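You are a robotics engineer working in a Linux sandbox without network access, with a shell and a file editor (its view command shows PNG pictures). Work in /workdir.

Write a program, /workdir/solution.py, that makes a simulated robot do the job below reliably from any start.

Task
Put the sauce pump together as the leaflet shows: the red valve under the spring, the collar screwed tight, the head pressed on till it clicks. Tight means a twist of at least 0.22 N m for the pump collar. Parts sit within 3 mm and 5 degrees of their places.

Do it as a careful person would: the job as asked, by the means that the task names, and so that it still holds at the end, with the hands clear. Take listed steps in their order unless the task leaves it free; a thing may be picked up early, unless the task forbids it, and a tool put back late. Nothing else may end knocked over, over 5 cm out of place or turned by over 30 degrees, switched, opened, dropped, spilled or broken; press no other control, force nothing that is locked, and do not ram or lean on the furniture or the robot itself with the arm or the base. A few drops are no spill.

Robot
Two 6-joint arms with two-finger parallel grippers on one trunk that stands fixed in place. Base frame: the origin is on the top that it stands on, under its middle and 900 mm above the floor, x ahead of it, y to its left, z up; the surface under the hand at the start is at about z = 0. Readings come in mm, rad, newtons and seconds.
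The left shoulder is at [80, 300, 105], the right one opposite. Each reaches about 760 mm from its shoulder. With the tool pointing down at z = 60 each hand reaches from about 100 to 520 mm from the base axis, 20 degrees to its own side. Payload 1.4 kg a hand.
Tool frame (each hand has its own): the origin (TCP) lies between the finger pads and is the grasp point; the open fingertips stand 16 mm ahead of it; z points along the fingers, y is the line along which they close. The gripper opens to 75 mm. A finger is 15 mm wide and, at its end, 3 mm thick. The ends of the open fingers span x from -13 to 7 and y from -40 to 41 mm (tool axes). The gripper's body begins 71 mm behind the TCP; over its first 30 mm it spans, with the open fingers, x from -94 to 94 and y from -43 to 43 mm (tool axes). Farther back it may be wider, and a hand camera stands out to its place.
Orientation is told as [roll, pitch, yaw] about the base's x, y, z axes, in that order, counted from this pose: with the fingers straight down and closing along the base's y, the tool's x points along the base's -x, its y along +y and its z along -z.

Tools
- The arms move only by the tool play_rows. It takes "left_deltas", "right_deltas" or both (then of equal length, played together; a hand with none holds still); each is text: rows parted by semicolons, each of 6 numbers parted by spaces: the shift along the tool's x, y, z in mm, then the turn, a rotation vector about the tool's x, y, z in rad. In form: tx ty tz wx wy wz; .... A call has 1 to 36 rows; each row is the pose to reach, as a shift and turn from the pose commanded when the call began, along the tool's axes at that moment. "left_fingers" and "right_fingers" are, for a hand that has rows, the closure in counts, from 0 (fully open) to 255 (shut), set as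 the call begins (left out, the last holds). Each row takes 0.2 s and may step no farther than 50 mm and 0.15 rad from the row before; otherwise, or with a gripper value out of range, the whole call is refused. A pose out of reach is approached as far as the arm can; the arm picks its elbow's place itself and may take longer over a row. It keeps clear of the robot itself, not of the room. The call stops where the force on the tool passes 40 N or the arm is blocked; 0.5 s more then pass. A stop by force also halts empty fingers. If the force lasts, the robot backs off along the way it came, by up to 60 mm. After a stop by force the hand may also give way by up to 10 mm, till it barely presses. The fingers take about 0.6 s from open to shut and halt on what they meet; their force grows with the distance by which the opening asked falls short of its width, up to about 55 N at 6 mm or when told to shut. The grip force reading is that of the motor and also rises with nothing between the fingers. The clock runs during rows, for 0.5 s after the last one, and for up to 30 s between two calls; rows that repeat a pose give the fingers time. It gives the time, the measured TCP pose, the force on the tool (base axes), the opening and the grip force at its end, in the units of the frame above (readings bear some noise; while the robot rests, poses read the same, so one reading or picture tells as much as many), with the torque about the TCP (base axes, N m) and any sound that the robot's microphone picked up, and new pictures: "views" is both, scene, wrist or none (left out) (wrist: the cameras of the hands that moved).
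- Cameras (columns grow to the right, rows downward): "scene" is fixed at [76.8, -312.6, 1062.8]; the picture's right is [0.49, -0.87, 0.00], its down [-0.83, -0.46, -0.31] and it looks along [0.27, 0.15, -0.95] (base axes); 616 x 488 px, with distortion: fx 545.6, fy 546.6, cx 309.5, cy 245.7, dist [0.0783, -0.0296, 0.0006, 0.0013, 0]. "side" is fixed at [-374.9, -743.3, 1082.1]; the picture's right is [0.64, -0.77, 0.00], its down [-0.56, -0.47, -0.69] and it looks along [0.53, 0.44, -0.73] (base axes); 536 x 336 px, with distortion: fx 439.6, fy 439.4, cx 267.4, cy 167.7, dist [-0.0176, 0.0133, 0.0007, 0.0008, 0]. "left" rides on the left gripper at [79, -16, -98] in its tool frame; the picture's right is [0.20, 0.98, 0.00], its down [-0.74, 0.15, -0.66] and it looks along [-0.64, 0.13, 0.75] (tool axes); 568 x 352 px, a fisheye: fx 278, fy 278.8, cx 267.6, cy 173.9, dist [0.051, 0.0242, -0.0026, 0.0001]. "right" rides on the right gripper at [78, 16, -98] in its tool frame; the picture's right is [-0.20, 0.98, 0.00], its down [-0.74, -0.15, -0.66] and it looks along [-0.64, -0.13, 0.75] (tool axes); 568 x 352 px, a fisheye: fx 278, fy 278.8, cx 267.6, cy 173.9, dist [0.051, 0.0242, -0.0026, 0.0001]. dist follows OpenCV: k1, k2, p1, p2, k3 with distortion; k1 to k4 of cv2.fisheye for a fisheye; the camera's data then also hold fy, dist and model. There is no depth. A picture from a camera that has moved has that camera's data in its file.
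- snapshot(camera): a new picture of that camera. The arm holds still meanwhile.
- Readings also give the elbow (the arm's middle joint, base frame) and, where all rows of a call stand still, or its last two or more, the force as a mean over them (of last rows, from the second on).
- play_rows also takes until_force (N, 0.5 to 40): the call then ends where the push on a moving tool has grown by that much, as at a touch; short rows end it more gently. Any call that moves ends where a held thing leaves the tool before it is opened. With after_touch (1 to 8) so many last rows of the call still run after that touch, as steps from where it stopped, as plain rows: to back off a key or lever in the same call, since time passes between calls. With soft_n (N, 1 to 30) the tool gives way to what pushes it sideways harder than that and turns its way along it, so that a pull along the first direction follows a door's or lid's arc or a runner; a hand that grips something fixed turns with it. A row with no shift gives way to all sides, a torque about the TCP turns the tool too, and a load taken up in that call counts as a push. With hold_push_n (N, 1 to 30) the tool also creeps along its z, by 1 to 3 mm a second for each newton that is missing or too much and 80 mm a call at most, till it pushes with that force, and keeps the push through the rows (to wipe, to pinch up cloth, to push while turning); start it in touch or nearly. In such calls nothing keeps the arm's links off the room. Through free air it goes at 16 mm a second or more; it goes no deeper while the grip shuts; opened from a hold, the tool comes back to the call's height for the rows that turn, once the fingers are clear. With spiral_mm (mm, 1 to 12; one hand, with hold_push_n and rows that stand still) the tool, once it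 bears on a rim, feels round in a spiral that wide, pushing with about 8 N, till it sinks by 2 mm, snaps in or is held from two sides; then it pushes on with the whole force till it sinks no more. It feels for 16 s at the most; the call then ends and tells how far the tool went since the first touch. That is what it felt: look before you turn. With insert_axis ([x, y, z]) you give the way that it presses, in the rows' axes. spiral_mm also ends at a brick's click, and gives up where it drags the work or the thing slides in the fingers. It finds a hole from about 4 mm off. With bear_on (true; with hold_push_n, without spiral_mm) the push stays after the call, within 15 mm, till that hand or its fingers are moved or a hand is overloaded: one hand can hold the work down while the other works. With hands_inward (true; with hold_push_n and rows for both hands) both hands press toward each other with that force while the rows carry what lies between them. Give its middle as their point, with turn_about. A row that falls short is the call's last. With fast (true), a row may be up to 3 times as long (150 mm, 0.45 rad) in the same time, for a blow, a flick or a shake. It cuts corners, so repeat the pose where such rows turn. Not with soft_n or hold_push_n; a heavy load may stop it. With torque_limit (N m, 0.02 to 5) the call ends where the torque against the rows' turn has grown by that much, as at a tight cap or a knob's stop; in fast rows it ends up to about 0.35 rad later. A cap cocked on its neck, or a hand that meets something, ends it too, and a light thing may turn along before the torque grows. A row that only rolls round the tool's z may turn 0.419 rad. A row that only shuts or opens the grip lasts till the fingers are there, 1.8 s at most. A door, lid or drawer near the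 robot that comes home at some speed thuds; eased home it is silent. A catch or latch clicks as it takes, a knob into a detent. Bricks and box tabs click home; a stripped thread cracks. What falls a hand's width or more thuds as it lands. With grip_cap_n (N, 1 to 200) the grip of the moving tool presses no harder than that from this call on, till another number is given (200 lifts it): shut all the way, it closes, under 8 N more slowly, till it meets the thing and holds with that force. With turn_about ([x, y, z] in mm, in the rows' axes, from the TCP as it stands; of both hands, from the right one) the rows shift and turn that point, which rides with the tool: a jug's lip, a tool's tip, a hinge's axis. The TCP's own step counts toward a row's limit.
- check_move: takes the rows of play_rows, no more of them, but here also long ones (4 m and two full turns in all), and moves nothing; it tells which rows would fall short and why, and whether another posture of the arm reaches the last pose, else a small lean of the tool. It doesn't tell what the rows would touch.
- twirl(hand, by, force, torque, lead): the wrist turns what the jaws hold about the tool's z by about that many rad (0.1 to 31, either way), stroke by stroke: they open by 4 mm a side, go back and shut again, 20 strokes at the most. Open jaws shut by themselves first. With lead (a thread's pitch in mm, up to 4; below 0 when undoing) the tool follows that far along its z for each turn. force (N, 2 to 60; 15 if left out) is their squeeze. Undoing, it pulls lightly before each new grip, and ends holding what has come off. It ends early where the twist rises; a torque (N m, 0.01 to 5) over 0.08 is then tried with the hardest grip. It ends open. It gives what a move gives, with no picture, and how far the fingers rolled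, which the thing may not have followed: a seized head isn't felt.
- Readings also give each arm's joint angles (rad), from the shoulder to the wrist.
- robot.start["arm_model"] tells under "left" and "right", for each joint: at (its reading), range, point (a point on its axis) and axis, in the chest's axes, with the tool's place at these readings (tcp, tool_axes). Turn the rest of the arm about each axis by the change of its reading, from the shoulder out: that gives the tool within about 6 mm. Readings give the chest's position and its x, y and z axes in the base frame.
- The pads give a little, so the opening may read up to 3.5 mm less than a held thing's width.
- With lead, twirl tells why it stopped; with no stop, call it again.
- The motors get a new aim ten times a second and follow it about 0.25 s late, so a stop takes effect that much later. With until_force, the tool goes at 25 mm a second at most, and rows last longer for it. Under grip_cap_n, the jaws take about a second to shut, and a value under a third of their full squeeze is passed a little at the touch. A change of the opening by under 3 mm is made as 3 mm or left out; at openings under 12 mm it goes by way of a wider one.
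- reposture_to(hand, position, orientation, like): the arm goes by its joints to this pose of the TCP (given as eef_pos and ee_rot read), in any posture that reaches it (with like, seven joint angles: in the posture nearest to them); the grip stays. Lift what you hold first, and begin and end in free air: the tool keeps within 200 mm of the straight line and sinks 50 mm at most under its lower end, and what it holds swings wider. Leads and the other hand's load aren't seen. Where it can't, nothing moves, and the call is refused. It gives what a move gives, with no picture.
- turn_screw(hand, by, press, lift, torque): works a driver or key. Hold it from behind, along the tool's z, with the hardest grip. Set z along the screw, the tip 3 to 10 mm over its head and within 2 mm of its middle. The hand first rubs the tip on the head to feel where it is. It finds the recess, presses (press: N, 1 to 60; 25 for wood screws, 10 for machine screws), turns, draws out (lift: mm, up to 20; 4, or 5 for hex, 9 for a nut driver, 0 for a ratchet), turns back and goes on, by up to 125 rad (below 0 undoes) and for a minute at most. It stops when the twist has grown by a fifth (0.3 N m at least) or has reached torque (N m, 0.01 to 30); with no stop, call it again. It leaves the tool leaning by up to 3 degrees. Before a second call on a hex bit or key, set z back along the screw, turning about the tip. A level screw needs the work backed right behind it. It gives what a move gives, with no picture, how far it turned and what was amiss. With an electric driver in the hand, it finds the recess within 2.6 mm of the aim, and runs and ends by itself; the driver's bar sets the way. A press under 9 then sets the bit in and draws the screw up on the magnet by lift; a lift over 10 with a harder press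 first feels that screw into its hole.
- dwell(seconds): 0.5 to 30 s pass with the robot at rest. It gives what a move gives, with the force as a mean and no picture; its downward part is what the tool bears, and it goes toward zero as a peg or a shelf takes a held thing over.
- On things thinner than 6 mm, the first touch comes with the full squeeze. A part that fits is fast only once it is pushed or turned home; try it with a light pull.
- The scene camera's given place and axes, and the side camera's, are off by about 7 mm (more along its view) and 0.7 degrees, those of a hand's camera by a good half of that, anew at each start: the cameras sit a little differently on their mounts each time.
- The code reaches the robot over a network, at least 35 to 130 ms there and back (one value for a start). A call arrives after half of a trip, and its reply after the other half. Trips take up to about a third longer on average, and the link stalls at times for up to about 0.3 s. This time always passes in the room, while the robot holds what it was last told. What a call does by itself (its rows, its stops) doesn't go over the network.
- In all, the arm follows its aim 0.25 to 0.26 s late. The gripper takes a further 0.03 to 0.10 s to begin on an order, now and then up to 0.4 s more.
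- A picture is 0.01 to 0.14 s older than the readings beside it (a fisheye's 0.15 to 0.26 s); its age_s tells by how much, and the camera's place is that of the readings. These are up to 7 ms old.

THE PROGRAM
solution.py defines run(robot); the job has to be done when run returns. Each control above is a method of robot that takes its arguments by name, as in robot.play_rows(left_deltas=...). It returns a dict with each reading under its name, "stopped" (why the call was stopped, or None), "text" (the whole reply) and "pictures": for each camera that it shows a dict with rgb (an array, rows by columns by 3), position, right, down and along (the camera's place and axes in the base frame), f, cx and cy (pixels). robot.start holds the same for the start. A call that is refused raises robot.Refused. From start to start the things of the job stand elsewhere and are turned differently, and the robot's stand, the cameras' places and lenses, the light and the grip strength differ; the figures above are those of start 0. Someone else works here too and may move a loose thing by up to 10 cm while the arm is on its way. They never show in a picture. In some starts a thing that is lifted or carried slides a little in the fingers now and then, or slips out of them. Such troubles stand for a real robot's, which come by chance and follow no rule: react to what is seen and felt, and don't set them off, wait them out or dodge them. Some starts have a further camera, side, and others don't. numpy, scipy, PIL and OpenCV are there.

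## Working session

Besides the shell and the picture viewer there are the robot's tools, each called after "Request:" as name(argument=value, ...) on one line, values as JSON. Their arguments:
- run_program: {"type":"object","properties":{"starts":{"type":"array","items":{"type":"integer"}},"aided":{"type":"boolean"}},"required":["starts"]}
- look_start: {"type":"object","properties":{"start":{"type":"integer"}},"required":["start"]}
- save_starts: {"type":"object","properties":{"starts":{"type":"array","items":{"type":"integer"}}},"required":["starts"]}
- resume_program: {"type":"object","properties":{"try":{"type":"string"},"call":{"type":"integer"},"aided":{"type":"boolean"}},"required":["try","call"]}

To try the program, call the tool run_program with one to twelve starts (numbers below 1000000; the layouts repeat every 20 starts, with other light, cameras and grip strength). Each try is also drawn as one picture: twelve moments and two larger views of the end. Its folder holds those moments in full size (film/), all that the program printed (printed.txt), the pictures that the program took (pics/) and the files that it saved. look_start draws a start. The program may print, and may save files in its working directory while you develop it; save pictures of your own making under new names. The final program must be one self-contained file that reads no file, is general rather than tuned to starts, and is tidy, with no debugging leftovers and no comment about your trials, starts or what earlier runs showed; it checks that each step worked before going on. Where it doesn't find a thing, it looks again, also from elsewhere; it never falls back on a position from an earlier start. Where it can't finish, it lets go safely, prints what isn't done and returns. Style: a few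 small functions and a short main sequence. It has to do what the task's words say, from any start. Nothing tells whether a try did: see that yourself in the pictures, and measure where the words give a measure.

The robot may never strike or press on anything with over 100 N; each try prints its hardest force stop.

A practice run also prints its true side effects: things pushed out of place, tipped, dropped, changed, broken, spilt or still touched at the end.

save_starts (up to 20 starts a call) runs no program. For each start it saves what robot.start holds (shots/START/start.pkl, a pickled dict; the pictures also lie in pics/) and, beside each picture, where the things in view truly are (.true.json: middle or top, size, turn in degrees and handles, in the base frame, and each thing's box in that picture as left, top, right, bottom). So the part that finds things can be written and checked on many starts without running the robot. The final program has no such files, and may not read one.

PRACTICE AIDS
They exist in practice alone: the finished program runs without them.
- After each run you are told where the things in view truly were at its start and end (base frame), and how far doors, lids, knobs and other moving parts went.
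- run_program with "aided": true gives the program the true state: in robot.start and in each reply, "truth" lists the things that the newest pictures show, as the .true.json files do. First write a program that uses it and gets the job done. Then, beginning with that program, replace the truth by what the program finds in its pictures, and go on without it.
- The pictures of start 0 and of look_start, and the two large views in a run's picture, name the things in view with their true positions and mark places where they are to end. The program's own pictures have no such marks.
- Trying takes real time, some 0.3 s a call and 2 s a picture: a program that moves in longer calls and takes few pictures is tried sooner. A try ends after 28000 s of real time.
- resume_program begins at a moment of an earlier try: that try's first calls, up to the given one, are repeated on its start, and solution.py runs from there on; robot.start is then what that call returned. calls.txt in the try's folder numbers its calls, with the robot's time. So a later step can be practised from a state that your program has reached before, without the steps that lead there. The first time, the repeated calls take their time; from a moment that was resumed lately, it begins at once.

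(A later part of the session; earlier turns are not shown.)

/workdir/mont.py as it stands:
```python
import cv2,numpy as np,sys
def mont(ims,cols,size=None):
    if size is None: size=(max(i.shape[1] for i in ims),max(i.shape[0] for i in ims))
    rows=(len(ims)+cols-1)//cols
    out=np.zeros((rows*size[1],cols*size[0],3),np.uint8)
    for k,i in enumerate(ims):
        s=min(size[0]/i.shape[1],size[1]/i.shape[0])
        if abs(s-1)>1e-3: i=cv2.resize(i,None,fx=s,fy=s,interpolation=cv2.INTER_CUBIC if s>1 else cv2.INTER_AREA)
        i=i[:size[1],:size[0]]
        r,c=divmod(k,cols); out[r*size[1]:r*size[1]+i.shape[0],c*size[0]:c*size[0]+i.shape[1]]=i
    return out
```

```bash
cd /workdir; ls; wc -l src/*.py exp.py dev.py; cat dev.py; cat src/a_core.py
```

```text
__pycache__
dev.py
exp.py
fit0.py
free.pkl
lib0.py
mont.py
old
pics
plot.py
runs
shots
solution.py
src
start0
t_c.py
t_cal.py
t_cal2.py
t_col.py
t_col2.py
t_d.py
t_e.py
t_f.py
t_fix.py
t_free.py
t_j.py
t_k.py
t_l.py
t_m.py
t_plan.py
t_prof.py
t_reg.py
t_v.py
tbl.py
tbl.txt
v
  352 src/a_core.py
  201 src/b_shapes.py
  183 src/c_see.py
   97 src/d_calib.py
  118 src/e_plan.py
   44 src/f_job.py
  207 exp.py
   31 dev.py
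 1233 total
# development helpers: loads src modules into one namespace
os_=__import__("os");os_.environ.update(OMP_NUM_THREADS="1",OPENBLAS_NUM_THREADS="1")
import glob,pickle,os,sys,time
import numpy as np
np.set_printoptions(precision=2,suppress=True,linewidth=170)
for _f in sorted(glob.glob('/workdir/src/*.py')):
    exec(compile(open(_f).read(),_f,'exec'),globals())
from mont import mont
import __main__
class Fake:
    class Refused(Exception): pass
    def __init__(s,start): s.start=start
    def snapshot(s,camera): return s.next
def replay(L,pick=lambda r:True):
    f=Fake(L[0]);rig=Rig(f);V=[]
    for r in L[1:]:
        if 'left_eef_pos' in r:
            rig.reply=r
            for a in rig.arms.values(): a.update()
        for k in r.get('pictures',{}):
            if k!='side' and pick(r): f.next=r;v=rig.look(k);v.tag=r.get('tag');v.truth=r.get('truth');V.append(v)
    return rig,V
def rectify(v,centre,half=(30,30),k=7,up=Z):
    centre=np.array(centre,float);d=centre-place(v.pose);r=unit(np.cross(d,up))
    a,b=np.meshgrid(np.arange(-half[0]*k,half[0]*k)/k,-np.arange(-half[1]*k,half[1]*k)/k)
    px=v.project(centre+a[...,None]*r+b[...,None]*up).astype(np.float32)
    im=cv2.remap(v.picture['rgb'][:,:,::-1],px,None,cv2.INTER_CUBIC)
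    for i in range(-half[0]//5*5,half[0]+1,5):
        for j in range(-half[1]//5*5,half[1]+1,5):
            cv2.circle(im,((i+half[0])*k,(half[1]-j)*k),2 if i==0 or j==0 else 1,(0,255,0),-1)
    cv2.putText(im,'el%.0f d%.0f z%.0f'%(np.degrees(np.arcsin(-unit(d)[2])),norm(d),centre[2]),(2,12),0,.45,(255,255,255));return im
"""Puts the sauce pump together: lid, barrel, valve, spring, plunger, collar, two rings and the head.

Lengths are in mm and angles in rad. A pose is a 4x4 matrix in the base frame; most helpers also take stacks of them.
"""
import itertools
from dataclasses import dataclass, field, replace
from functools import cached_property

import cv2
import numpy as np
from numpy.linalg import inv, norm
from scipy.spatial import ConvexHull
from scipy.spatial.transform import Rotation

X, Y, Z = np.eye(3)
DEG = np.pi / 180


class Trouble(Exception):
    """A step did not work out."""


# ---------------------------------------------------------------- geometry

def shift(vector):
    vector = np.asarray(vector, float)
    pose = np.tile(np.eye(4), vector.shape[:-1] + (1, 1))
    pose[..., :3, 3] = vector
    return pose


def turn(axis, angle):
    vector = np.asarray(angle, float)[..., None] * axis
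    pose = shift(0 * vector)
    pose[..., :3, :3] = Rotation.from_rotvec(vector.reshape(-1, 3)).as_matrix().reshape(vector.shape + (3,))
    return pose


def from_row(row):
    """The pose for a shift and a rotation vector."""
    return shift(row[..., :3]) @ turn(row[..., 3:], 1.0)


def to_row(pose):
    return np.concatenate([pose[..., :3, 3], Rotation.from_matrix(pose[..., :3, :3]).as_rotvec()], -1)


def place(pose):
    return pose[..., :3, 3]


def yaw(pose):
    return np.arctan2(pose[..., 1, 0], pose[..., 0, 0])


def tilt(pose):
    return np.arccos(np.clip(pose[..., 2, 2], -1, 1))


def apply(pose, points):
    return points @ np.swapaxes(pose[..., :3, :3], -1, -2) + pose[..., None, :3, 3]


def unit(vector):
    return vector / np.maximum(norm(vector, axis=-1, keepdims=True), 1e-9)


def wrap(angle, period=2 * np.pi):
    return (angle + period / 2) % period - period / 2


def grid(*values):
    return [mesh.ravel() for mesh in np.meshgrid(*values, indexing="ij")]


def robust_step(residuals, x, rounds=8):
    """Improves x, whose prior is the unit normal, by one linearisation; residuals well over 0.5 count as outliers."""
    here = residuals(x)
    slopes = np.transpose([(residuals(x + 1e-3 * axis) - here) / 1e-3 for axis in np.eye(len(x))])
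    step = 0 * x
    for _ in range(rounds):
        weighted = slopes.T * (1 / (1 + ((here + slopes @ step) / 0.5) ** 2))
        step = -np.linalg.solve(weighted @ slopes + np.eye(len(x)), weighted @ here + x)
    return x + step


def tool_pose(position, heading, lean, roll=0.0):
    """The fingers point down, swung by lean towards the compass direction heading."""
    return shift(position) @ turn(Z, heading) @ turn(Y, np.pi - lean) @ turn(Z, roll)


# ---------------------------------------------------------------- kinematics

SIDES = {"left": 1, "right": -1}
LOWEST = np.array([-2.58, -1.535, 0.035, -1.535, 0.035, -2.059])
HIGHEST = np.array([2.58, 2.059, 3.054, 1.535, 3.106, 2.059])
BACKLASH = np.array([0.04, 0.03, 0, 0.1, 0.18, 0.18]) * DEG  # how far a joint trails its reading
STICTION = np.array([0.08, 0.2, 0.12, 0.56, 0.53, 0.55]) * DEG  # how far the reading trails the command
GAIN = [6]
UPPER_ARM, FOREARM, WRIST, HAND = np.array([[0, 0, 264], [-60, 0, 245], [0, 0, 73.7], [44, 0, 166.5]])


def links(side, joints):
    """Frames of shoulder, elbow, forearm's end, wrist and tool; side is 1 for the left arm and -1 for the right."""
    q = np.moveaxis(joints, -1, 0)
    shoulder = shift([60, 300 * side, 105]) @ turn(Z, -side * q[0]) @ shift(20 * X) @ turn(Y, q[1])
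    elbow = shoulder @ shift(UPPER_ARM) @ turn(Y, q[2])
    forearm = elbow @ shift(FOREARM) @ turn(Y, q[3])
    wrist = forearm @ shift(WRIST) @ turn(X, side * (np.pi / 2 - q[4]))
    return shoulder, elbow, forearm, wrist, wrist @ turn(Z, -side * q[5]) @ shift(HAND)


def solve_joints(side, tool):
    """Inverse kinematics; NaN where the arm is too short."""
    wrist = place(tool @ shift(-HAND)) - [60, 300 * side, 105]
    heading = np.arctan2(wrist[..., 1], wrist[..., 0])
    axes = turn(Z, -heading) @ tool
    pitch = np.arctan2(axes[..., 0, 2], axes[..., 2, 2]) % (2 * np.pi)
    out = norm(wrist[..., :2], axis=-1) - 20 - WRIST[2] * np.sin(pitch)
    up = wrist[..., 2] - WRIST[2] * np.cos(pitch)
    a, b, crank = norm(UPPER_ARM), norm(FOREARM), np.arctan2(FOREARM[0], FOREARM[2])
    cosine = (out ** 2 + up ** 2 - a * a - b * b) / (2 * a * b)
    bend = np.arccos(np.where(abs(cosine) <= 1, cosine, np.nan))
    shoulder = np.arctan2(out, up) - np.arctan2(b * np.sin(bend), a + b * cosine)
    return np.stack([-side * heading, shoulder, bend - crank, pitch - shoulder - bend + crank,
                     np.pi / 2 + side * np.arcsin(np.clip(axes[..., 1, 2], -1, 1)),
                     -side * np.arctan2(axes[..., 1, 0], axes[..., 1, 1])], -1)


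# ---------------------------------------------------------------- cameras

def camera_pose(picture):
    pose = shift(picture["position"])
    pose[:3, :3] = Rotation.from_matrix(np.transpose([picture[key] for key in ("right", "down", "along")])).as_matrix()
    return pose


@dataclass(eq=False)
class View:
    """A picture with its camera's pose and with the joints, tool poses and openings of both arms at that moment."""
    camera: str
    picture: dict
    pose: np.ndarray
    joints: dict
    hands: dict
    maps: dict = field(default_factory=dict)

    @cached_property
    def linear(self):
        return (self.picture["rgb"].astype(np.float32) / 255) ** 1.5

    def project(self, points, pose=None):
        pose = self.pose if pose is None else pose
        x, y, z = np.moveaxis((points - place(pose)) @ pose[:3, :3], -1, 0)
        lens = self.picture
        if lens["model"] == "fisheye":
            radius = np.hypot(x, y) + 1e-9
            angle = np.minimum(np.arctan2(radius, z), 1.6)
            scale = angle * np.polyval([*lens["dist"][3::-1], 1], angle ** 2) / radius
            u, v = x * scale, y * scale
        else:
            k1, k2, p1, p2, k3 = lens["dist"]
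            x, y = x / np.maximum(z, 1), y / np.maximum(z, 1)
            square = np.minimum(x * x + y * y, 1.5)
            scale = np.polyval([k3, k2, k1, 1], square)
            u = x * scale + 2 * p1 * x * y + p2 * (square + 2 * x * x)
            v = y * scale + 2 * p2 * x * y + p1 * (square + 2 * y * y)
        return np.stack([lens["f"] * u + lens["cx"], lens["fy"] * v + lens["cy"]], -1)

    def rays(self, pixels):
        """Unit directions in the camera's frame."""
        lens = self.picture
        matrix = np.array([[lens["f"], 0, lens["cx"]], [0, lens["fy"], lens["cy"]], [0, 0, 1]])
        undistort = cv2.fisheye.undistortPoints if lens["model"] == "fisheye" else cv2.undistortPoints
        flat = undistort(np.array(pixels, float).reshape(-1, 1, 2), matrix, np.array(lens["dist"], float))[:, 0]
        return unit(np.c_[flat, np.ones(len(flat))])


def sample(image, pixels):
    """Interpolated values; NaN outside the picture."""
    flat = np.ascontiguousarray(pixels, np.float32).reshape(-1, 2)
    rows = np.resize(flat, (len(flat) // 512 + 1, 512, 2))
    values = cv2.remap(image, rows, None, cv2.INTER_LINEAR, borderValue=[np.nan] * 4)
    return values.reshape(-1, *image.shape[2:])[:len(flat)].reshape(pixels.shape[:-1] + image.shape[2:])


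def pixels_across(view, points, outwards, along, pose=None):
    """Pixels of edge points, and the edge's unit normals in the picture on the side that outwards points to."""
    pixels, out, ahead = (view.project(points + 0.2 * step, pose) for step in (0, outwards, along))
    normals = unit(ahead - pixels)[..., ::-1] * [1, -1]
    return pixels, normals * np.where(((out - pixels) * normals).sum(-1, keepdims=True) < 0, -1, 1)


def strongest_step(strength, offsets, spread):
    """For each row of edge strengths: the offset of the best peak near zero, and that peak's height."""
    strength = np.nan_to_num(strength)
    before, here, after = strength[:, :-2], strength[:, 1:-1], strength[:, 2:]
    peaks = np.where((here >= before) & (here > after) & (before != 0) & (after != 0), np.maximum(here, 0), 0)
    best = np.arange(len(peaks)), (np.sqrt(peaks) * np.exp(-0.5 * (offsets[1:-1] / spread) ** 2)).argmax(1)
    bulge = np.minimum(before[best] - 2 * here[best] + after[best], -1e-9)
    fraction = np.clip(0.5 * (before[best] - after[best]) / bulge, -0.5, 0.5)
    return offsets[1:-1][best[1]] + fraction * (offsets[1] - offsets[0]), peaks[best]


# ---------------------------------------------------------------- arms

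class ArmModel:
    """How an arm and its camera truly lie at given readings.

    The error holds 6 joint offsets, 6 numbers for the camera's mount, the shoulder's sag and a shift of the base."""

    def __init__(self, side, mount, error):
        self.side, self.mount, self.error = side, mount @ from_row(error[6:12]), error
        home = solve_joints(side, tool_pose([400, 297 * side, 130], 0, 0))
        wrong, right = place(links(side, np.array([home + self.offsets(home), home]))[-1])
        self.base = shift(error[13:] + right - wrong)

    def offsets(self, joints):
        return self.error[:6] + (self.error[12] + 0.002) * (np.sin(joints[..., 1:2]) - 0.3) * np.eye(6)[1]

    def links(self, joints):
        return [self.base @ link for link in links(self.side, joints + self.offsets(joints))]

    def tool(self, joints):
        return self.links(joints)[-1]

    def solve(self, tool):
        joints = solve_joints(self.side, inv(self.base) @ tool)
        return joints - self.offsets(joints - self.error[:6])


def room(joints):
    """How far these joints are from the nearest limit."""
    return np.nan_to_num(np.minimum(joints - LOWEST, HIGHEST - joints).min(-1), nan=-9)


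class Arm:
    """One arm: its readings, and moves to true poses."""

    def __init__(self, rig, name, side):
        self.rig, self.name, self.side = rig, name, side
        self.read_joints = solve_joints(side, self.read_pose())
        self.slack, self.lead, self.asked = np.zeros((3, 6))
        self.drawn_mount = inv(self.read_pose()) @ camera_pose(rig.robot.start["pictures"][name])
        self.model = ArmModel(side, self.drawn_mount, np.zeros(16))

    def reading(self, key):
        return np.array(self.rig.reply[f"{self.name}_{key}"])

    def read_pose(self):
        roll, pitch, heading = self.reading("ee_rot")
        return shift(self.reading("eef_pos")) @ turn(Z, heading) @ turn(Y, pitch) @ turn(X, roll) @ turn(Y, np.pi)

    def update(self):
        moved = solve_joints(self.side, self.read_pose()) - self.read_joints
        self.slack = np.clip(self.slack + moved, -BACKLASH, BACKLASH)
        self.lead = np.clip(self.lead + self.asked, -STICTION, STICTION) * (not self.rig.reply["stopped"])
        self.read_joints, self.asked = self.read_joints + moved, np.zeros(6)

    def joints(self):
        return self.read_joints - self.slack

    def pose(self):
        return self.model.tool(self.joints())

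    def opening(self):
        return float(self.reading("opening"))

    def rows(self, path):
        """Text rows that lead through these joints, allowing for backlash and stiction."""
        most, extra = BACKLASH + STICTION, self.slack + self.lead
        commands = [self.joints() + extra]
        for step, joints in zip(np.diff([self.joints(), *path], axis=0), path):
            extra = np.clip(extra + GAIN[0] * step, -most, most)
            commands.append(joints + extra)
        self.asked, tools = commands[-1] - commands[0], links(self.side, np.array(commands))[-1]
        return ";".join(" ".join(f"{value:.4f}" for value in row) for row in to_row(inv(tools[0]) @ tools[1:]))

    def play(self, path, opening=None, **options):
        options[self.name + "_deltas"] = self.rows(np.asarray(path))
        if opening is not None:
            options[self.name + "_fingers"] = int(round(255 * (1 - opening / 75)))
        return self.rig.call("play_rows", **options)

    def between(self, start, end, step=35.0):
        """Evenly spaced joints after start, up to end, close enough to be rows."""
        tools = links(self.side, np.linspace(start, end, 9))[-1]
        moves = to_row(inv(tools[:-1]) @ tools[1:])
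        count = 8 * max(norm(moves[:, :3], axis=1).max() / step, norm(moves[:, 3:], axis=1).max() / 0.1)
        return np.linspace(start, end, int(count) + 2)[1:]

    def swing(self, *waypoints, **options):
        """Goes through these joints."""
        corners = [self.joints(), *waypoints]
        path = np.vstack([self.between(a, b) for a, b in zip(corners, corners[1:])] + 2 * [corners[-1]])
        for begin in range(0, len(path), 36):
            reply = self.play(path[begin:begin + 36], **options)
            if reply["stopped"]:
                raise Trouble(f"the {self.name} arm was stopped on its way: {reply['stopped']}")

    def line(self, goal, step=15.0):
        """Joints along the straight way to a tool pose."""
        start = self.pose()
        move = to_row(inv(start) @ goal)
        count = min(34, int(max(norm(move[:3]) / step, norm(move[3:]) / 0.08)) + 1)
        path = self.model.solve(start @ from_row(np.linspace(0, 1, count + 1)[1:, None] * move))
        if np.isnan(path).any():
            raise Trouble(f"a place is out of the {self.name} arm's reach")
        return path

    def slide(self, goal, step=15.0, **options):
        path = self.line(goal, step)
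        return self.play([*path, path[-1], path[-1]], **options)

    def nudge(self, move):
        """Shifts the tool's command; returns the part of the shift that the tool did not follow."""
        before = self.pose()
        self.slide(shift(move) @ before)
        return move - place(self.pose()) + place(before)

    def grip(self, opening, **options):
        return self.play([self.joints()] * 4, opening, **options)


class Rig:
    """The robot with its newest readings."""

    def __init__(self, robot):
        self.robot, self.reply = robot, robot.start
        self.arms = {name: Arm(self, name, side) for name, side in SIDES.items()}
        self.scene_error = np.zeros(6)

    def call(self, control, **options):
        try:
            self.reply = getattr(self.robot, control)(**options)
        except self.robot.Refused as refusal:
            raise Trouble(f"{control} was refused: {refusal}") from refusal
        for arm in self.arms.values():
            arm.update()
        return self.reply

    def look(self, camera):
        picture = self.robot.snapshot(camera=camera)["pictures"][camera]
        if camera in self.arms:
            pose = self.arms[camera].pose() @ self.arms[camera].model.mount
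        else:
            pose = camera_pose(picture) @ from_row(self.scene_error)
        return View(camera, picture, pose, {name: arm.joints() for name, arm in self.arms.items()},
                    {name: (arm.pose(), arm.opening()) for name, arm in self.arms.items()})

    def other(self, arm):
        return self.arms["right" if arm.name == "left" else "left"]
```

```bash
cd /workdir; cat src/b_shapes.py src/c_see.py
```

```text
# ---------------------------------------------------------------- shapes

class Solid:
    """The convex hull of some corners, with points spread along its edges."""

    def __init__(self, corners, colour=None):
        self.corners, self.colour = np.array(corners, float), colour
        self.centre = self.corners.mean(0)
        self.radius = norm(self.corners - self.centre, axis=1).max()
        hull = ConvexHull(self.corners)
        self.planes, normals, samples = np.unique(hull.equations.round(5), axis=0), hull.equations[:, :3], []
        for face, k in zip(*np.nonzero(hull.neighbors > np.arange(len(normals))[:, None])):
            other = hull.neighbors[face, k]
            if normals[face] @ normals[other] < 0.9999:
                a, b = self.corners[np.delete(hull.simplices[face], k)]
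                count = int(norm(b - a) / max(3, self.radius / 12)) + 1
                samples += [(a + (i + 0.5) / count * (b - a), (b - a) / count, normals[face], normals[other])
                            for i in range(count)]
        self.points, self.along, *self.faces = np.moveaxis(np.array(samples), 1, 0)

    @cached_property
    def skin(self):
        """Points spread over the surface."""
        spacing, triangles = np.clip(self.radius / 9, 4, 14), self.corners[ConvexHull(self.corners).simplices]
        shares = np.array([(a, b, 24 - a - b) for a in range(25) for b in range(25 - a)]) / 24
        points = np.vstack([self.corners, *(shares @ triangles)])
        return points[np.unique(np.round(points / spacing), axis=0, return_index=True)[1]]

    def moved(self, pose):
        return Solid(apply(pose, self.corners), self.colour)

    def distance(self, points):
        """From outside a lower bound; negative inside."""
        distance = norm(points - self.centre, axis=-1) - self.radius
        near = distance < 30
        distance[near] = (points[near] @ self.planes[:, :3].T + self.planes[:, 3]).max(-1)
        return distance

    def hides(self, eye, points, depth=1.0):
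        """Whether the line from the eye to each point, drawn out by depth, passes through the solid."""
        lines, middle = points - eye, self.centre - eye
        hidden = (lines @ middle) ** 2 > (lines ** 2).sum(-1) * (middle @ middle - self.radius ** 2)
        if hidden.any():
            slope = lines[hidden] @ self.planes[:, :3].T + 1e-12
            meet = -(eye @ self.planes[:, :3].T + self.planes[:, 3] + 0.05) / slope
            enter, leave = np.where(slope < 0, meet, 0).max(-1), np.where(slope > 0, meet, depth).min(-1)
            hidden[hidden] = np.maximum(enter, 0) < np.minimum(leave, depth)
        return hidden


def slab(width, depth, corner, low, high, colour=None):
    """An upright block with rounded corners."""
    angles = (np.arange(32) + 0.5) * np.pi / 16
    round_ = np.c_[np.cos(angles), np.sin(angles)]
    rim = np.sign(round_) * [width / 2 - corner, depth / 2 - corner] + 1.002 * corner * round_
    return Solid([(*point, z) for point in rim for z in (low, high)], colour)


def disc(width, low, high, colour=None):
    return slab(width, width, width / 2, low, high, colour)


def lathe(colour, *profile):
    """A round solid from pairs of width and height."""
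    return Solid(np.vstack([disc(width, z, z + 1).corners[::2] for width, z in profile]), colour)


def hole(width, height):
    return disc(width, height - 0.05, height + 0.05, "hole")


def box(x, y, z, colour=None):
    return Solid(list(itertools.product(x, y, z)), colour)


@dataclass(eq=False)
class Thing:
    name: str
    solids: list
    pose: np.ndarray = None
    berth: float = 1.0  # how wide a berth it is given, compared with other things

    def outline(self, eye):
        """Where each coloured solid ends as seen from the eye: its colour and, in the thing's frame, the points,
        the outward directions and the steps along the edge."""
        eye = place(inv(self.pose) @ shift(eye))
        for solid in (solid for solid in self.solids if solid.colour):
            facing = [((eye - solid.points) * normals).sum(1) > 0 for normals in solid.faces]
            rim = np.nonzero(facing[0] != facing[1])[0]
            for other in (other for other in self.solids if other is not solid):
                rim = rim[~other.hides(eye, solid.points[rim], 9 if other.colour == solid.colour else 1)]
            yield solid.colour, solid.points[rim], sum(solid.faces)[rim], solid.along[rim]

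    def hides(self, eye, points):
        eye, points = place(inv(self.pose) @ shift(eye)), apply(inv(self.pose), points)
        return np.any([solid.hides(eye, points) for solid in self.solids], axis=0)

    def distance(self, points):
        local = apply(inv(self.pose), points)
        return np.min([solid.distance(local) for solid in self.solids], axis=0)

    def at(self, pose):
        return replace(self, pose=pose)


def clearance(movers, obstacles, enough=12.0):
    """The narrowest gap, counted in berths, for each pose in the movers' stacks of poses."""
    gaps = np.full(len(movers[0].pose), enough)
    pieces = [(mover.pose, solid) for mover in movers for solid in mover.solids]
    centres = np.array([place(poses @ shift(solid.centre)) for poses, solid in pieces])
    for obstacle in obstacles:
        for (poses, solid), distance in zip(pieces, obstacle.distance(centres)):
            near = (distance - solid.radius < gaps * obstacle.berth) & (gaps > 0)
            if near.any():
                gap = obstacle.distance(apply(poses[near], solid.skin)).min(-1) / obstacle.berth
                gaps[near] = np.minimum(gaps[near], gap)
    return gaps


FINGER = np.array([(5.94, 0, 14.53), (5.94, 2.6, 14.53), (-6.11, 0, 14.53), (-6.11, 2.6, 14.53), (-18.63, 0, 0.53),
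                   (-18.63, 4, 0.53), (6.57, 6.93, -12.85), (7.23, 16.75, -38), (7.3, 0, -57), (7.3, 16.75, -57),
                   (-66, 0, -57), (-66, 9, -57)])
FINGERS = [Solid(FINGER), Solid(FINGER * [1, -1, 1])]
PALM = box((-76, 26), (-46, 46), (-82, -57))
BODY = [disc(62, -135, -80).moved(shift(-44 * X)),
        box((-20, 70), (-22, 22), (-112, -88)), box((58, 98), (-36, 36), (-122, -80)),
        box((-80, -8), (-42, 42), (-200, -130))]


def hand(tool, opening):
    fingers = [Thing("finger", [finger], tool @ shift(sign * opening / 2 * Y)) for finger, sign in zip(FINGERS, (1, -1))]
    return fingers + [Thing("palm", [PALM], tool), Thing("body", BODY, tool)]


def hands(view):
    """What of the grippers can get in a picture's way."""
    pieces = [(name, piece) for name in SIDES for piece in hand(*view.hands[name])]
    return [piece for name, piece in pieces if (name, piece.name) != (view.camera, "body")]


def limbs(arm, joints, opening):
    """The arm from the elbow on, as things."""
    _, elbow, forearm, _, tool = arm.model.links(joints)
    return hand(tool, opening) + [Thing("forearm", FOREARM_SOLIDS, elbow), Thing("wrist", WRIST_SOLIDS, forearm)]


FOREARM_SOLIDS = [box((-95, -25), (-35, 35), (-30, 245))]
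WRIST_SOLIDS = [box((-38, 38), (-42, 42), (-35, 100))]
UPPER_ARM_SOLIDS = [box((-42, 42), (-48, 48), (-40, 305))]

BOARD_TOP = 12.0
BOARD = [slab(260, 620, 14, 0, BOARD_TOP, "blue")]
PLUNGER_SOCKET = np.array([75, -125, BOARD_TOP])


def fixtures(board):
    """What stands fast: the top, the board with its sockets, the robot's feet, and room for what is behind the board."""
    leaflet = Solid([(x, y, z) for x, z in ((168, 0), (320, 270), (420, 270), (420, 0)) for y in (-15, 470)])
    printer = Solid([(x, y, z) for x, z in ((165, 0), (165, 35), (205, 110), (400, 110), (400, 0)) for y in (-175, -15)])
    behind = [leaflet, printer, box((150, 400), (-620, -250), (0, 190)), box((-60, 160), (-560, -330), (0, 75)),
              box((10, 135), (322, 550), (0, 105)), box((110, 400), (440, 800), (0, 330))]
    sockets = [disc(width, 0, height).moved(shift([x, y, BOARD_TOP]))
               for x, y, width, height in ((75, -125, 30, 8), (75, 125, 38, 16), (75, -200, 10, 14))]
    feet = [disc(width, 0, height).moved(shift([x, y, 0]))
            for x, y, width, height in ((0, 0, 110, 600), (60, 300, 110, 150), (60, -300, 110, 150))]
    return [Thing("top", [box((-300, 900), (-900, 900), (-50, 0))], np.eye(4), 0.3), replace(board, berth=0.3),
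            Thing("behind", behind, board.pose), Thing("sockets", sockets, board.pose), Thing("feet", feet, np.eye(4))]


@dataclass(eq=False)
class Part(Thing):
    """A part of the pump; its frame lies in the middle of its underside. Heights on the pump count from the
    crock's underside, and the crock's label and the head's spout point along x."""
    grips: tuple = ()  # where it can be held: height and width, best first
    turns: int = 24  # in how many positions about its axis it is the same
    mouth: float = 0.0  # its height on the pump where it starts to go in
    free: float = 0.0  # the height from which it can be let go
    seat: float = 0.0  # its height when home
    reversible: bool = False
    peg: bool = False  # it goes into a hole that the fingers cannot follow it into


def pump_parts():
    spout = disc(7.5, 15, 58, "brown").moved(shift(16 * Z) @ turn(Y, 90 * DEG))
    ring = dict(solids=[disc(24, 0, 12, "yellow"), hole(13.7, 0), hole(13.7, 12)], grips=((11, 24), (13, 24), (6, 24)), reversible=True)
    parts = [
        Part("crock", [slab(112, 112, 10, 0, 100, "cream")], turns=1),
        Part("lid", [slab(114, 114, 10, 7, 10, "white"), slab(100, 100, 8, 0, 7), disc(36, 10, 26, "steel"), hole(30, 26)],
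             grips=((22, 36), (24, 36)), turns=4, mouth=100, free=94, seat=94),
        Part("barrel", [lathe("white", (24, 0), (28, 2), (28, 86)), disc(35, 86, 96, "white"), hole(23.6, 96)],
             grips=((92, 35), (68, 28), (50, 28), (32, 28)), mouth=120, free=103, seat=34, peg=True),
        Part("valve", [lathe("red", (17, 0), (20.5, 1.7), (20.5, 14.3), (17, 16))], grips=((17, 21), (15, 21), (8, 21)), mouth=130, free=126, seat=40, peg=True,
             reversible=True),
        Part("spring", [disc(20, 0, 46, "coil")], grips=((36, 20), (25, 20)), mouth=130, free=120, seat=56, peg=True, reversible=True),
        Part("plunger", [disc(21, 0, 16, "black"), disc(12, 16, 85, "steel"), lathe("steel", (7.7, 85), (7.7, 93), (5, 95))],
             grips=((58, 12), (72, 12)), mouth=130, free=104, seat=102, peg=True),
        Part("collar", [disc(46, 0, 26, "black"), hole(14, 26)], grips=((17, 46), (21, 46), (13, 46)), mouth=175, free=121, seat=108),
        Part("first ring", **ring, mouth=187, free=178, seat=134),
        Part("second ring", **ring, mouth=187, free=178, seat=146),
        Part("head", [lathe("brown", (34, 0), (34, 21), (29, 24)), spout], grips=((14, 34), (18, 34)), turns=1, mouth=197, free=187, seat=187)]
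    return {part.name: part for part in parts}
# ---------------------------------------------------------------- seeing

ANY = (-9, -8, 8, 9)
COLOURS = {  # for warmth, pinkness and brightness: where the likeness begins, is full, is still full, and ends
    "blue": ((-9, -8, -0.35, 0), ANY, ANY),
    "cream": ((-0.1, 0.08, 0.36, 0.5), (-0.45, -0.25, 0, 0.12), (-0.9, -0.4, 8, 9)),
    "white": ((-0.25, -0.05, 0.18, 0.38), (-0.3, -0.15, 0.1, 0.25), (-0.6, -0.1, 8, 9)),
    "red": (ANY, (0.2, 0.55, 8, 9), ANY),
    "yellow": (ANY, (-9, -8, -0.45, -0.2), ANY),
    "brown": ((0.05, 0.3, 8, 9), (-0.05, 0.1, 0.4, 0.6), (-9, -8, 0, 0.45)),
    "black": ((-0.38, -0.12, 0.2, 0.45), (-0.4, -0.2, 0.1, 0.25), (-9, -8, -0.35, 0.2)),
    "hole": (ANY, ANY, (-9, -8, -2.5, 0.8)),
    "steel": (ANY, ANY, ANY)}
STEPS = {"coil": 0.6, "hole": 0.12}  # these are told by a fall of their likeness across the edge


def ramp(value, low, high):
    return np.clip((value - low) / (high - low), 0, 1)


def blur(image, width):
    return cv2.GaussianBlur(image.astype(np.float32), (0, 0), width)


def likeness(view, colour):
    """For each pixel, from 0 to 1, how well it could be a surface of that colour; a coil is told by its glitter."""
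    if colour not in view.maps:
        red, green, blue = np.moveaxis(np.log((blur(view.picture["rgb"], 0.7) + 8) / 128), -1, 0)
        if colour == "coil":
            grey = blur(np.sqrt(view.picture["rgb"].mean(2) / 255), 0.5)
            closed, opened = (cv2.morphologyEx(grey, kind, np.ones((7, 7))) for kind in (cv2.MORPH_CLOSE, cv2.MORPH_OPEN))
            view.maps[colour] = ramp(blur(closed - opened, 1), 0.03, 0.2)
        else:
            shares = [np.interp(measure, knots, (0, 1, 1, 0))
                      for measure, knots in zip((red - blue, red + blue - 2 * green, green), COLOURS[colour])]
            view.maps[colour] = np.prod(shares, axis=0).astype(np.float32)
    return view.maps[colour]


def shown(view, points, covers):
    """Whether the points lie in the picture with none of the covers before them."""
    pixels, (rows, columns, _) = view.project(points), view.picture["rgb"].shape
    inside = (pixels > 3).all(-1) & (pixels < [columns - 4, rows - 4]).all(-1)
    for cover in covers + hands(view):
        inside[inside] = ~cover.hides(place(view.pose), points[inside])
    return inside


@dataclass
class Edges:
    """Points of a thing's outline in one picture: their places in the thing's frame, their pixels and outward normals,
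    the length of outline that each stands for, and from 0 to 1 how much the picture looks like that edge at OFFSETS."""
    local: np.ndarray
    pixels: np.ndarray
    normals: np.ndarray
    lengths: np.ndarray
    signs: np.ndarray

    def moves(self, view, pose, camera=None):
        """By how many pixels each point moves outwards when the thing takes this pose."""
        return ((view.project(apply(pose, self.local), camera) - self.pixels) * self.normals).sum(-1)


def edge_signs(view, colour, pixels, normals, offsets):
    lines, beside = pixels[:, None] + offsets[:, None] * normals[:, None], normals[:, None, ::-1] * [1, -1]
    inside, outside = (sample(likeness(view, colour), lines + k * normals[:, None]) for k in (-2, 2))
    gate = ramp(inside - outside, 0, STEPS[colour]) if colour in STEPS else inside * (1 - 0.6 * outside)
    image = likeness(view, colour) if colour == "coil" else view.linear
    profiles = sum(sample(image, lines + k * beside) for k in (-1, 0, 1)).reshape(*inside.shape, -1) / 3
    change = norm(np.gradient(profiles, 0.5, axis=1), axis=-1) / (norm(profiles, axis=-1) + 0.3)
    crest = cv2.dilate(np.nan_to_num(change), np.ones((1, 7)))
    return np.nan_to_num(gate * (change / (crest + 1e-6)) ** 2 * crest / (crest + 0.025))


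def find_edges(view, thing, covers, offsets):
    found = [(np.zeros((0, 3)), np.zeros((0, 2)), np.zeros((0, 2)), np.zeros(0), np.zeros((0, len(offsets))))]
    for colour, local, outwards, along in thing.outline(place(view.pose)):
        points, outwards, along = apply(thing.pose, local), outwards @ thing.pose[:3, :3].T, along @ thing.pose[:3, :3].T
        kept = shown(view, points, covers) & shown(view, points + 1.5 * unit(outwards), covers)
        if kept.any():
            pixels, normals = pixels_across(view, points[kept], outwards[kept], unit(along[kept]))
            lengths = norm(view.project((points + along)[kept]) - pixels, axis=1)
            found.append((local[kept], pixels, normals, lengths, edge_signs(view, colour, pixels, normals, offsets)))
    return Edges(*map(np.concatenate, zip(*found)))


def fit(views, thing, freedoms, covers, scales=(1, 0.3)):
    """The pose near the thing's own in which its outline best lies on edges in the pictures, and what share of it does.

    Each freedom is a row of shift and turn, in the thing's frame, by about which the pose may be off."""
    random, best = np.random.default_rng(0), np.zeros(len(freedoms))
    for scale in scales:
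        if not views:
            return thing.pose, 0.0
        poses = thing.pose @ from_row((best + 0.01 * np.eye(len(best) + 1, len(best), -1)) @ freedoms)
        nearest = min(norm(place(view.pose) - place(poses[0])) / view.picture["f"] for view in views)
        spread = max(norm(to_row(from_row(freedoms))[:, :3], axis=1).max(), 40 * abs(freedoms[:, 3:]).max())
        count = int(np.clip(5 * scale * spread / nearest, 10, 160))
        edges = [find_edges(view, thing.at(poses[0]), covers, np.arange(-count, count + 1) / 2) for view in views]
        slopes = 200 * np.hstack([edge.moves(view, poses[1:]) for edge, view in zip(edges, views)]).astype(np.float32)
        lengths, signs = np.hstack([edge.lengths for edge in edges]), np.vstack([edge.signs for edge in edges])
        if lengths.sum() < 20:
            return poses[0], 0.0
        steps, middles = np.zeros((1, len(best))), np.arange(len(signs)) * signs.shape[1] + count + 0.5
        for noise in scale * 0.55 ** np.arange(7):
            width = 0.25 * noise * np.median(norm(slopes, axis=0))
            soft = cv2.GaussianBlur(cv2.dilate(signs, np.ones((1, 2 * int(width) + 1))), (0, 1), width + 0.3)
            tries = steps[random.integers(len(steps), size=500)] + noise * random.normal(size=(500, len(best)))
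            tries = np.vstack([steps, tries])
            totals = soft.take((middles + np.clip(tries.astype(np.float32) @ slopes, -count, count)).astype(int)) @ lengths
            order = np.argsort(1.5 * ((best + tries) ** 2).sum(1) - totals)[:15]
            steps = tries[order]
        best = best + steps[0]
    return thing.pose @ from_row(best @ freedoms), totals[order[0]] / (lengths.sum() + 30)


def freedoms(shifts, turns, pivot=(0, 0, 0)):
    """Shifts along and turns in degrees about a thing's axes, the turns being about the pivot."""
    rows = np.diag([*shifts, *np.array(turns) * DEG])
    rows[3:, :3] = np.cross(pivot, rows[3:, 3:])
    return rows[rows.any(1)]


def resting(part, pose, board):
    """The pose, raised or lowered until the part just lies on the board or the top."""
    points = apply(pose, np.vstack([solid.skin for solid in part.solids]))
    floor = BOARD_TOP * (board.distance(points * [1, 1, 0] + 6 * Z) < 0)
    return shift((floor - points[:, 2]).max() * Z) @ pose


def likely_places(views, part, board, covers):
    """Where over the board and beside it the pictures agree on the part's colour, the best first."""
    body, step = part.solids[0], 4
    size = np.ptp(body.corners, axis=0)
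    flat = apply(board.pose, np.transpose(grid(np.arange(-220, 200, step), np.arange(-400, 400, step), [0])))
    votes = []
    for height in (BOARD_TOP + body.centre[2], size.min() / 2):
        points = flat + height * Z
        seen = np.array([shown(view, points, covers) / norm(points - place(view.pose), axis=1) for view in views])
        likes = np.nan_to_num([sample(likeness(view, body.colour), view.project(points)) for view in views])
        votes.append(((seen * likes).sum(0) / (seen.sum(0) + 0.002)).reshape(-1, 200))
    votes = blur(np.max(votes, axis=0), size[0] / 5 / step) - blur(np.max(votes, axis=0), size[0] / step)
    peaks = (votes == cv2.dilate(votes, np.ones((int(size[0] / step) | 1,) * 2))).ravel()
    for cover in covers:
        peaks[peaks] = cover.distance(flat[peaks] + (BOARD_TOP + 7) * Z) > 4
    order = np.argsort(-votes.ravel()[peaks])
    return flat[peaks][order], votes.ravel()[peaks][order]


def best_views(views, point, covers, count):
    seeing = [view for view in views if shown(view, point[None], covers)[0]]
    return sorted(seeing, key=lambda view: norm(place(view.pose) - point) / view.picture["f"])[:count]


def ways_to_lie(part):
    """Turns that a part may be found in, in groups, the usual first."""
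    around = np.arange(12) * 30 * DEG
    spins = around[:3] if part.name in ("crock", "lid") else around[:12 // part.turns] if part.turns < 12 else around[:1]
    yield turn(Z, spins)
    if part.turns == 24:
        yield turn(Z, around[:6] if part.reversible else around) @ turn(Y, 75 * DEG if part.name == "barrel" else 90 * DEG)


def find(views, part, board, covers, log=None):
    """The part's pose, and how sure it is."""
    corners = part.solids[0].corners
    middle, size = part.solids[0].centre, np.ptp(corners, axis=0)
    places, votes = likely_places(views, part, board, covers)
    loose = freedoms(np.clip(size / 4, 4, 20) * (1, 1, 1) , (10, 10, 15 * (part.turns < 24)), middle)
    found = []
    for point, vote in zip(places[:6], votes):
        if vote < 0.3 * votes[0] or any(score > 0.62 for _, score in found):
            break
        near = best_views(views, point + (BOARD_TOP + middle[2]) * Z, covers, 5)
        for turns in ways_to_lie(part):
            for turned in turns:
                if near:
                    start = resting(part, shift(point) @ turned @ shift(-middle), board)
                    found.append(fit(near, part.at(start), loose, covers + [board], (1, 0.4)))
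        if log is not None: log.append((point[:2], vote, max([s for _, s in found] + [0])))
    found.sort(key=lambda result: -result[1])
    found = [fit(best_views(views, place(pose @ shift(middle)), covers, 8), part.at(pose), 0.5 * loose, covers + [board]) for pose, _ in found[:3]]
    return max(found, key=lambda result: result[1])
```

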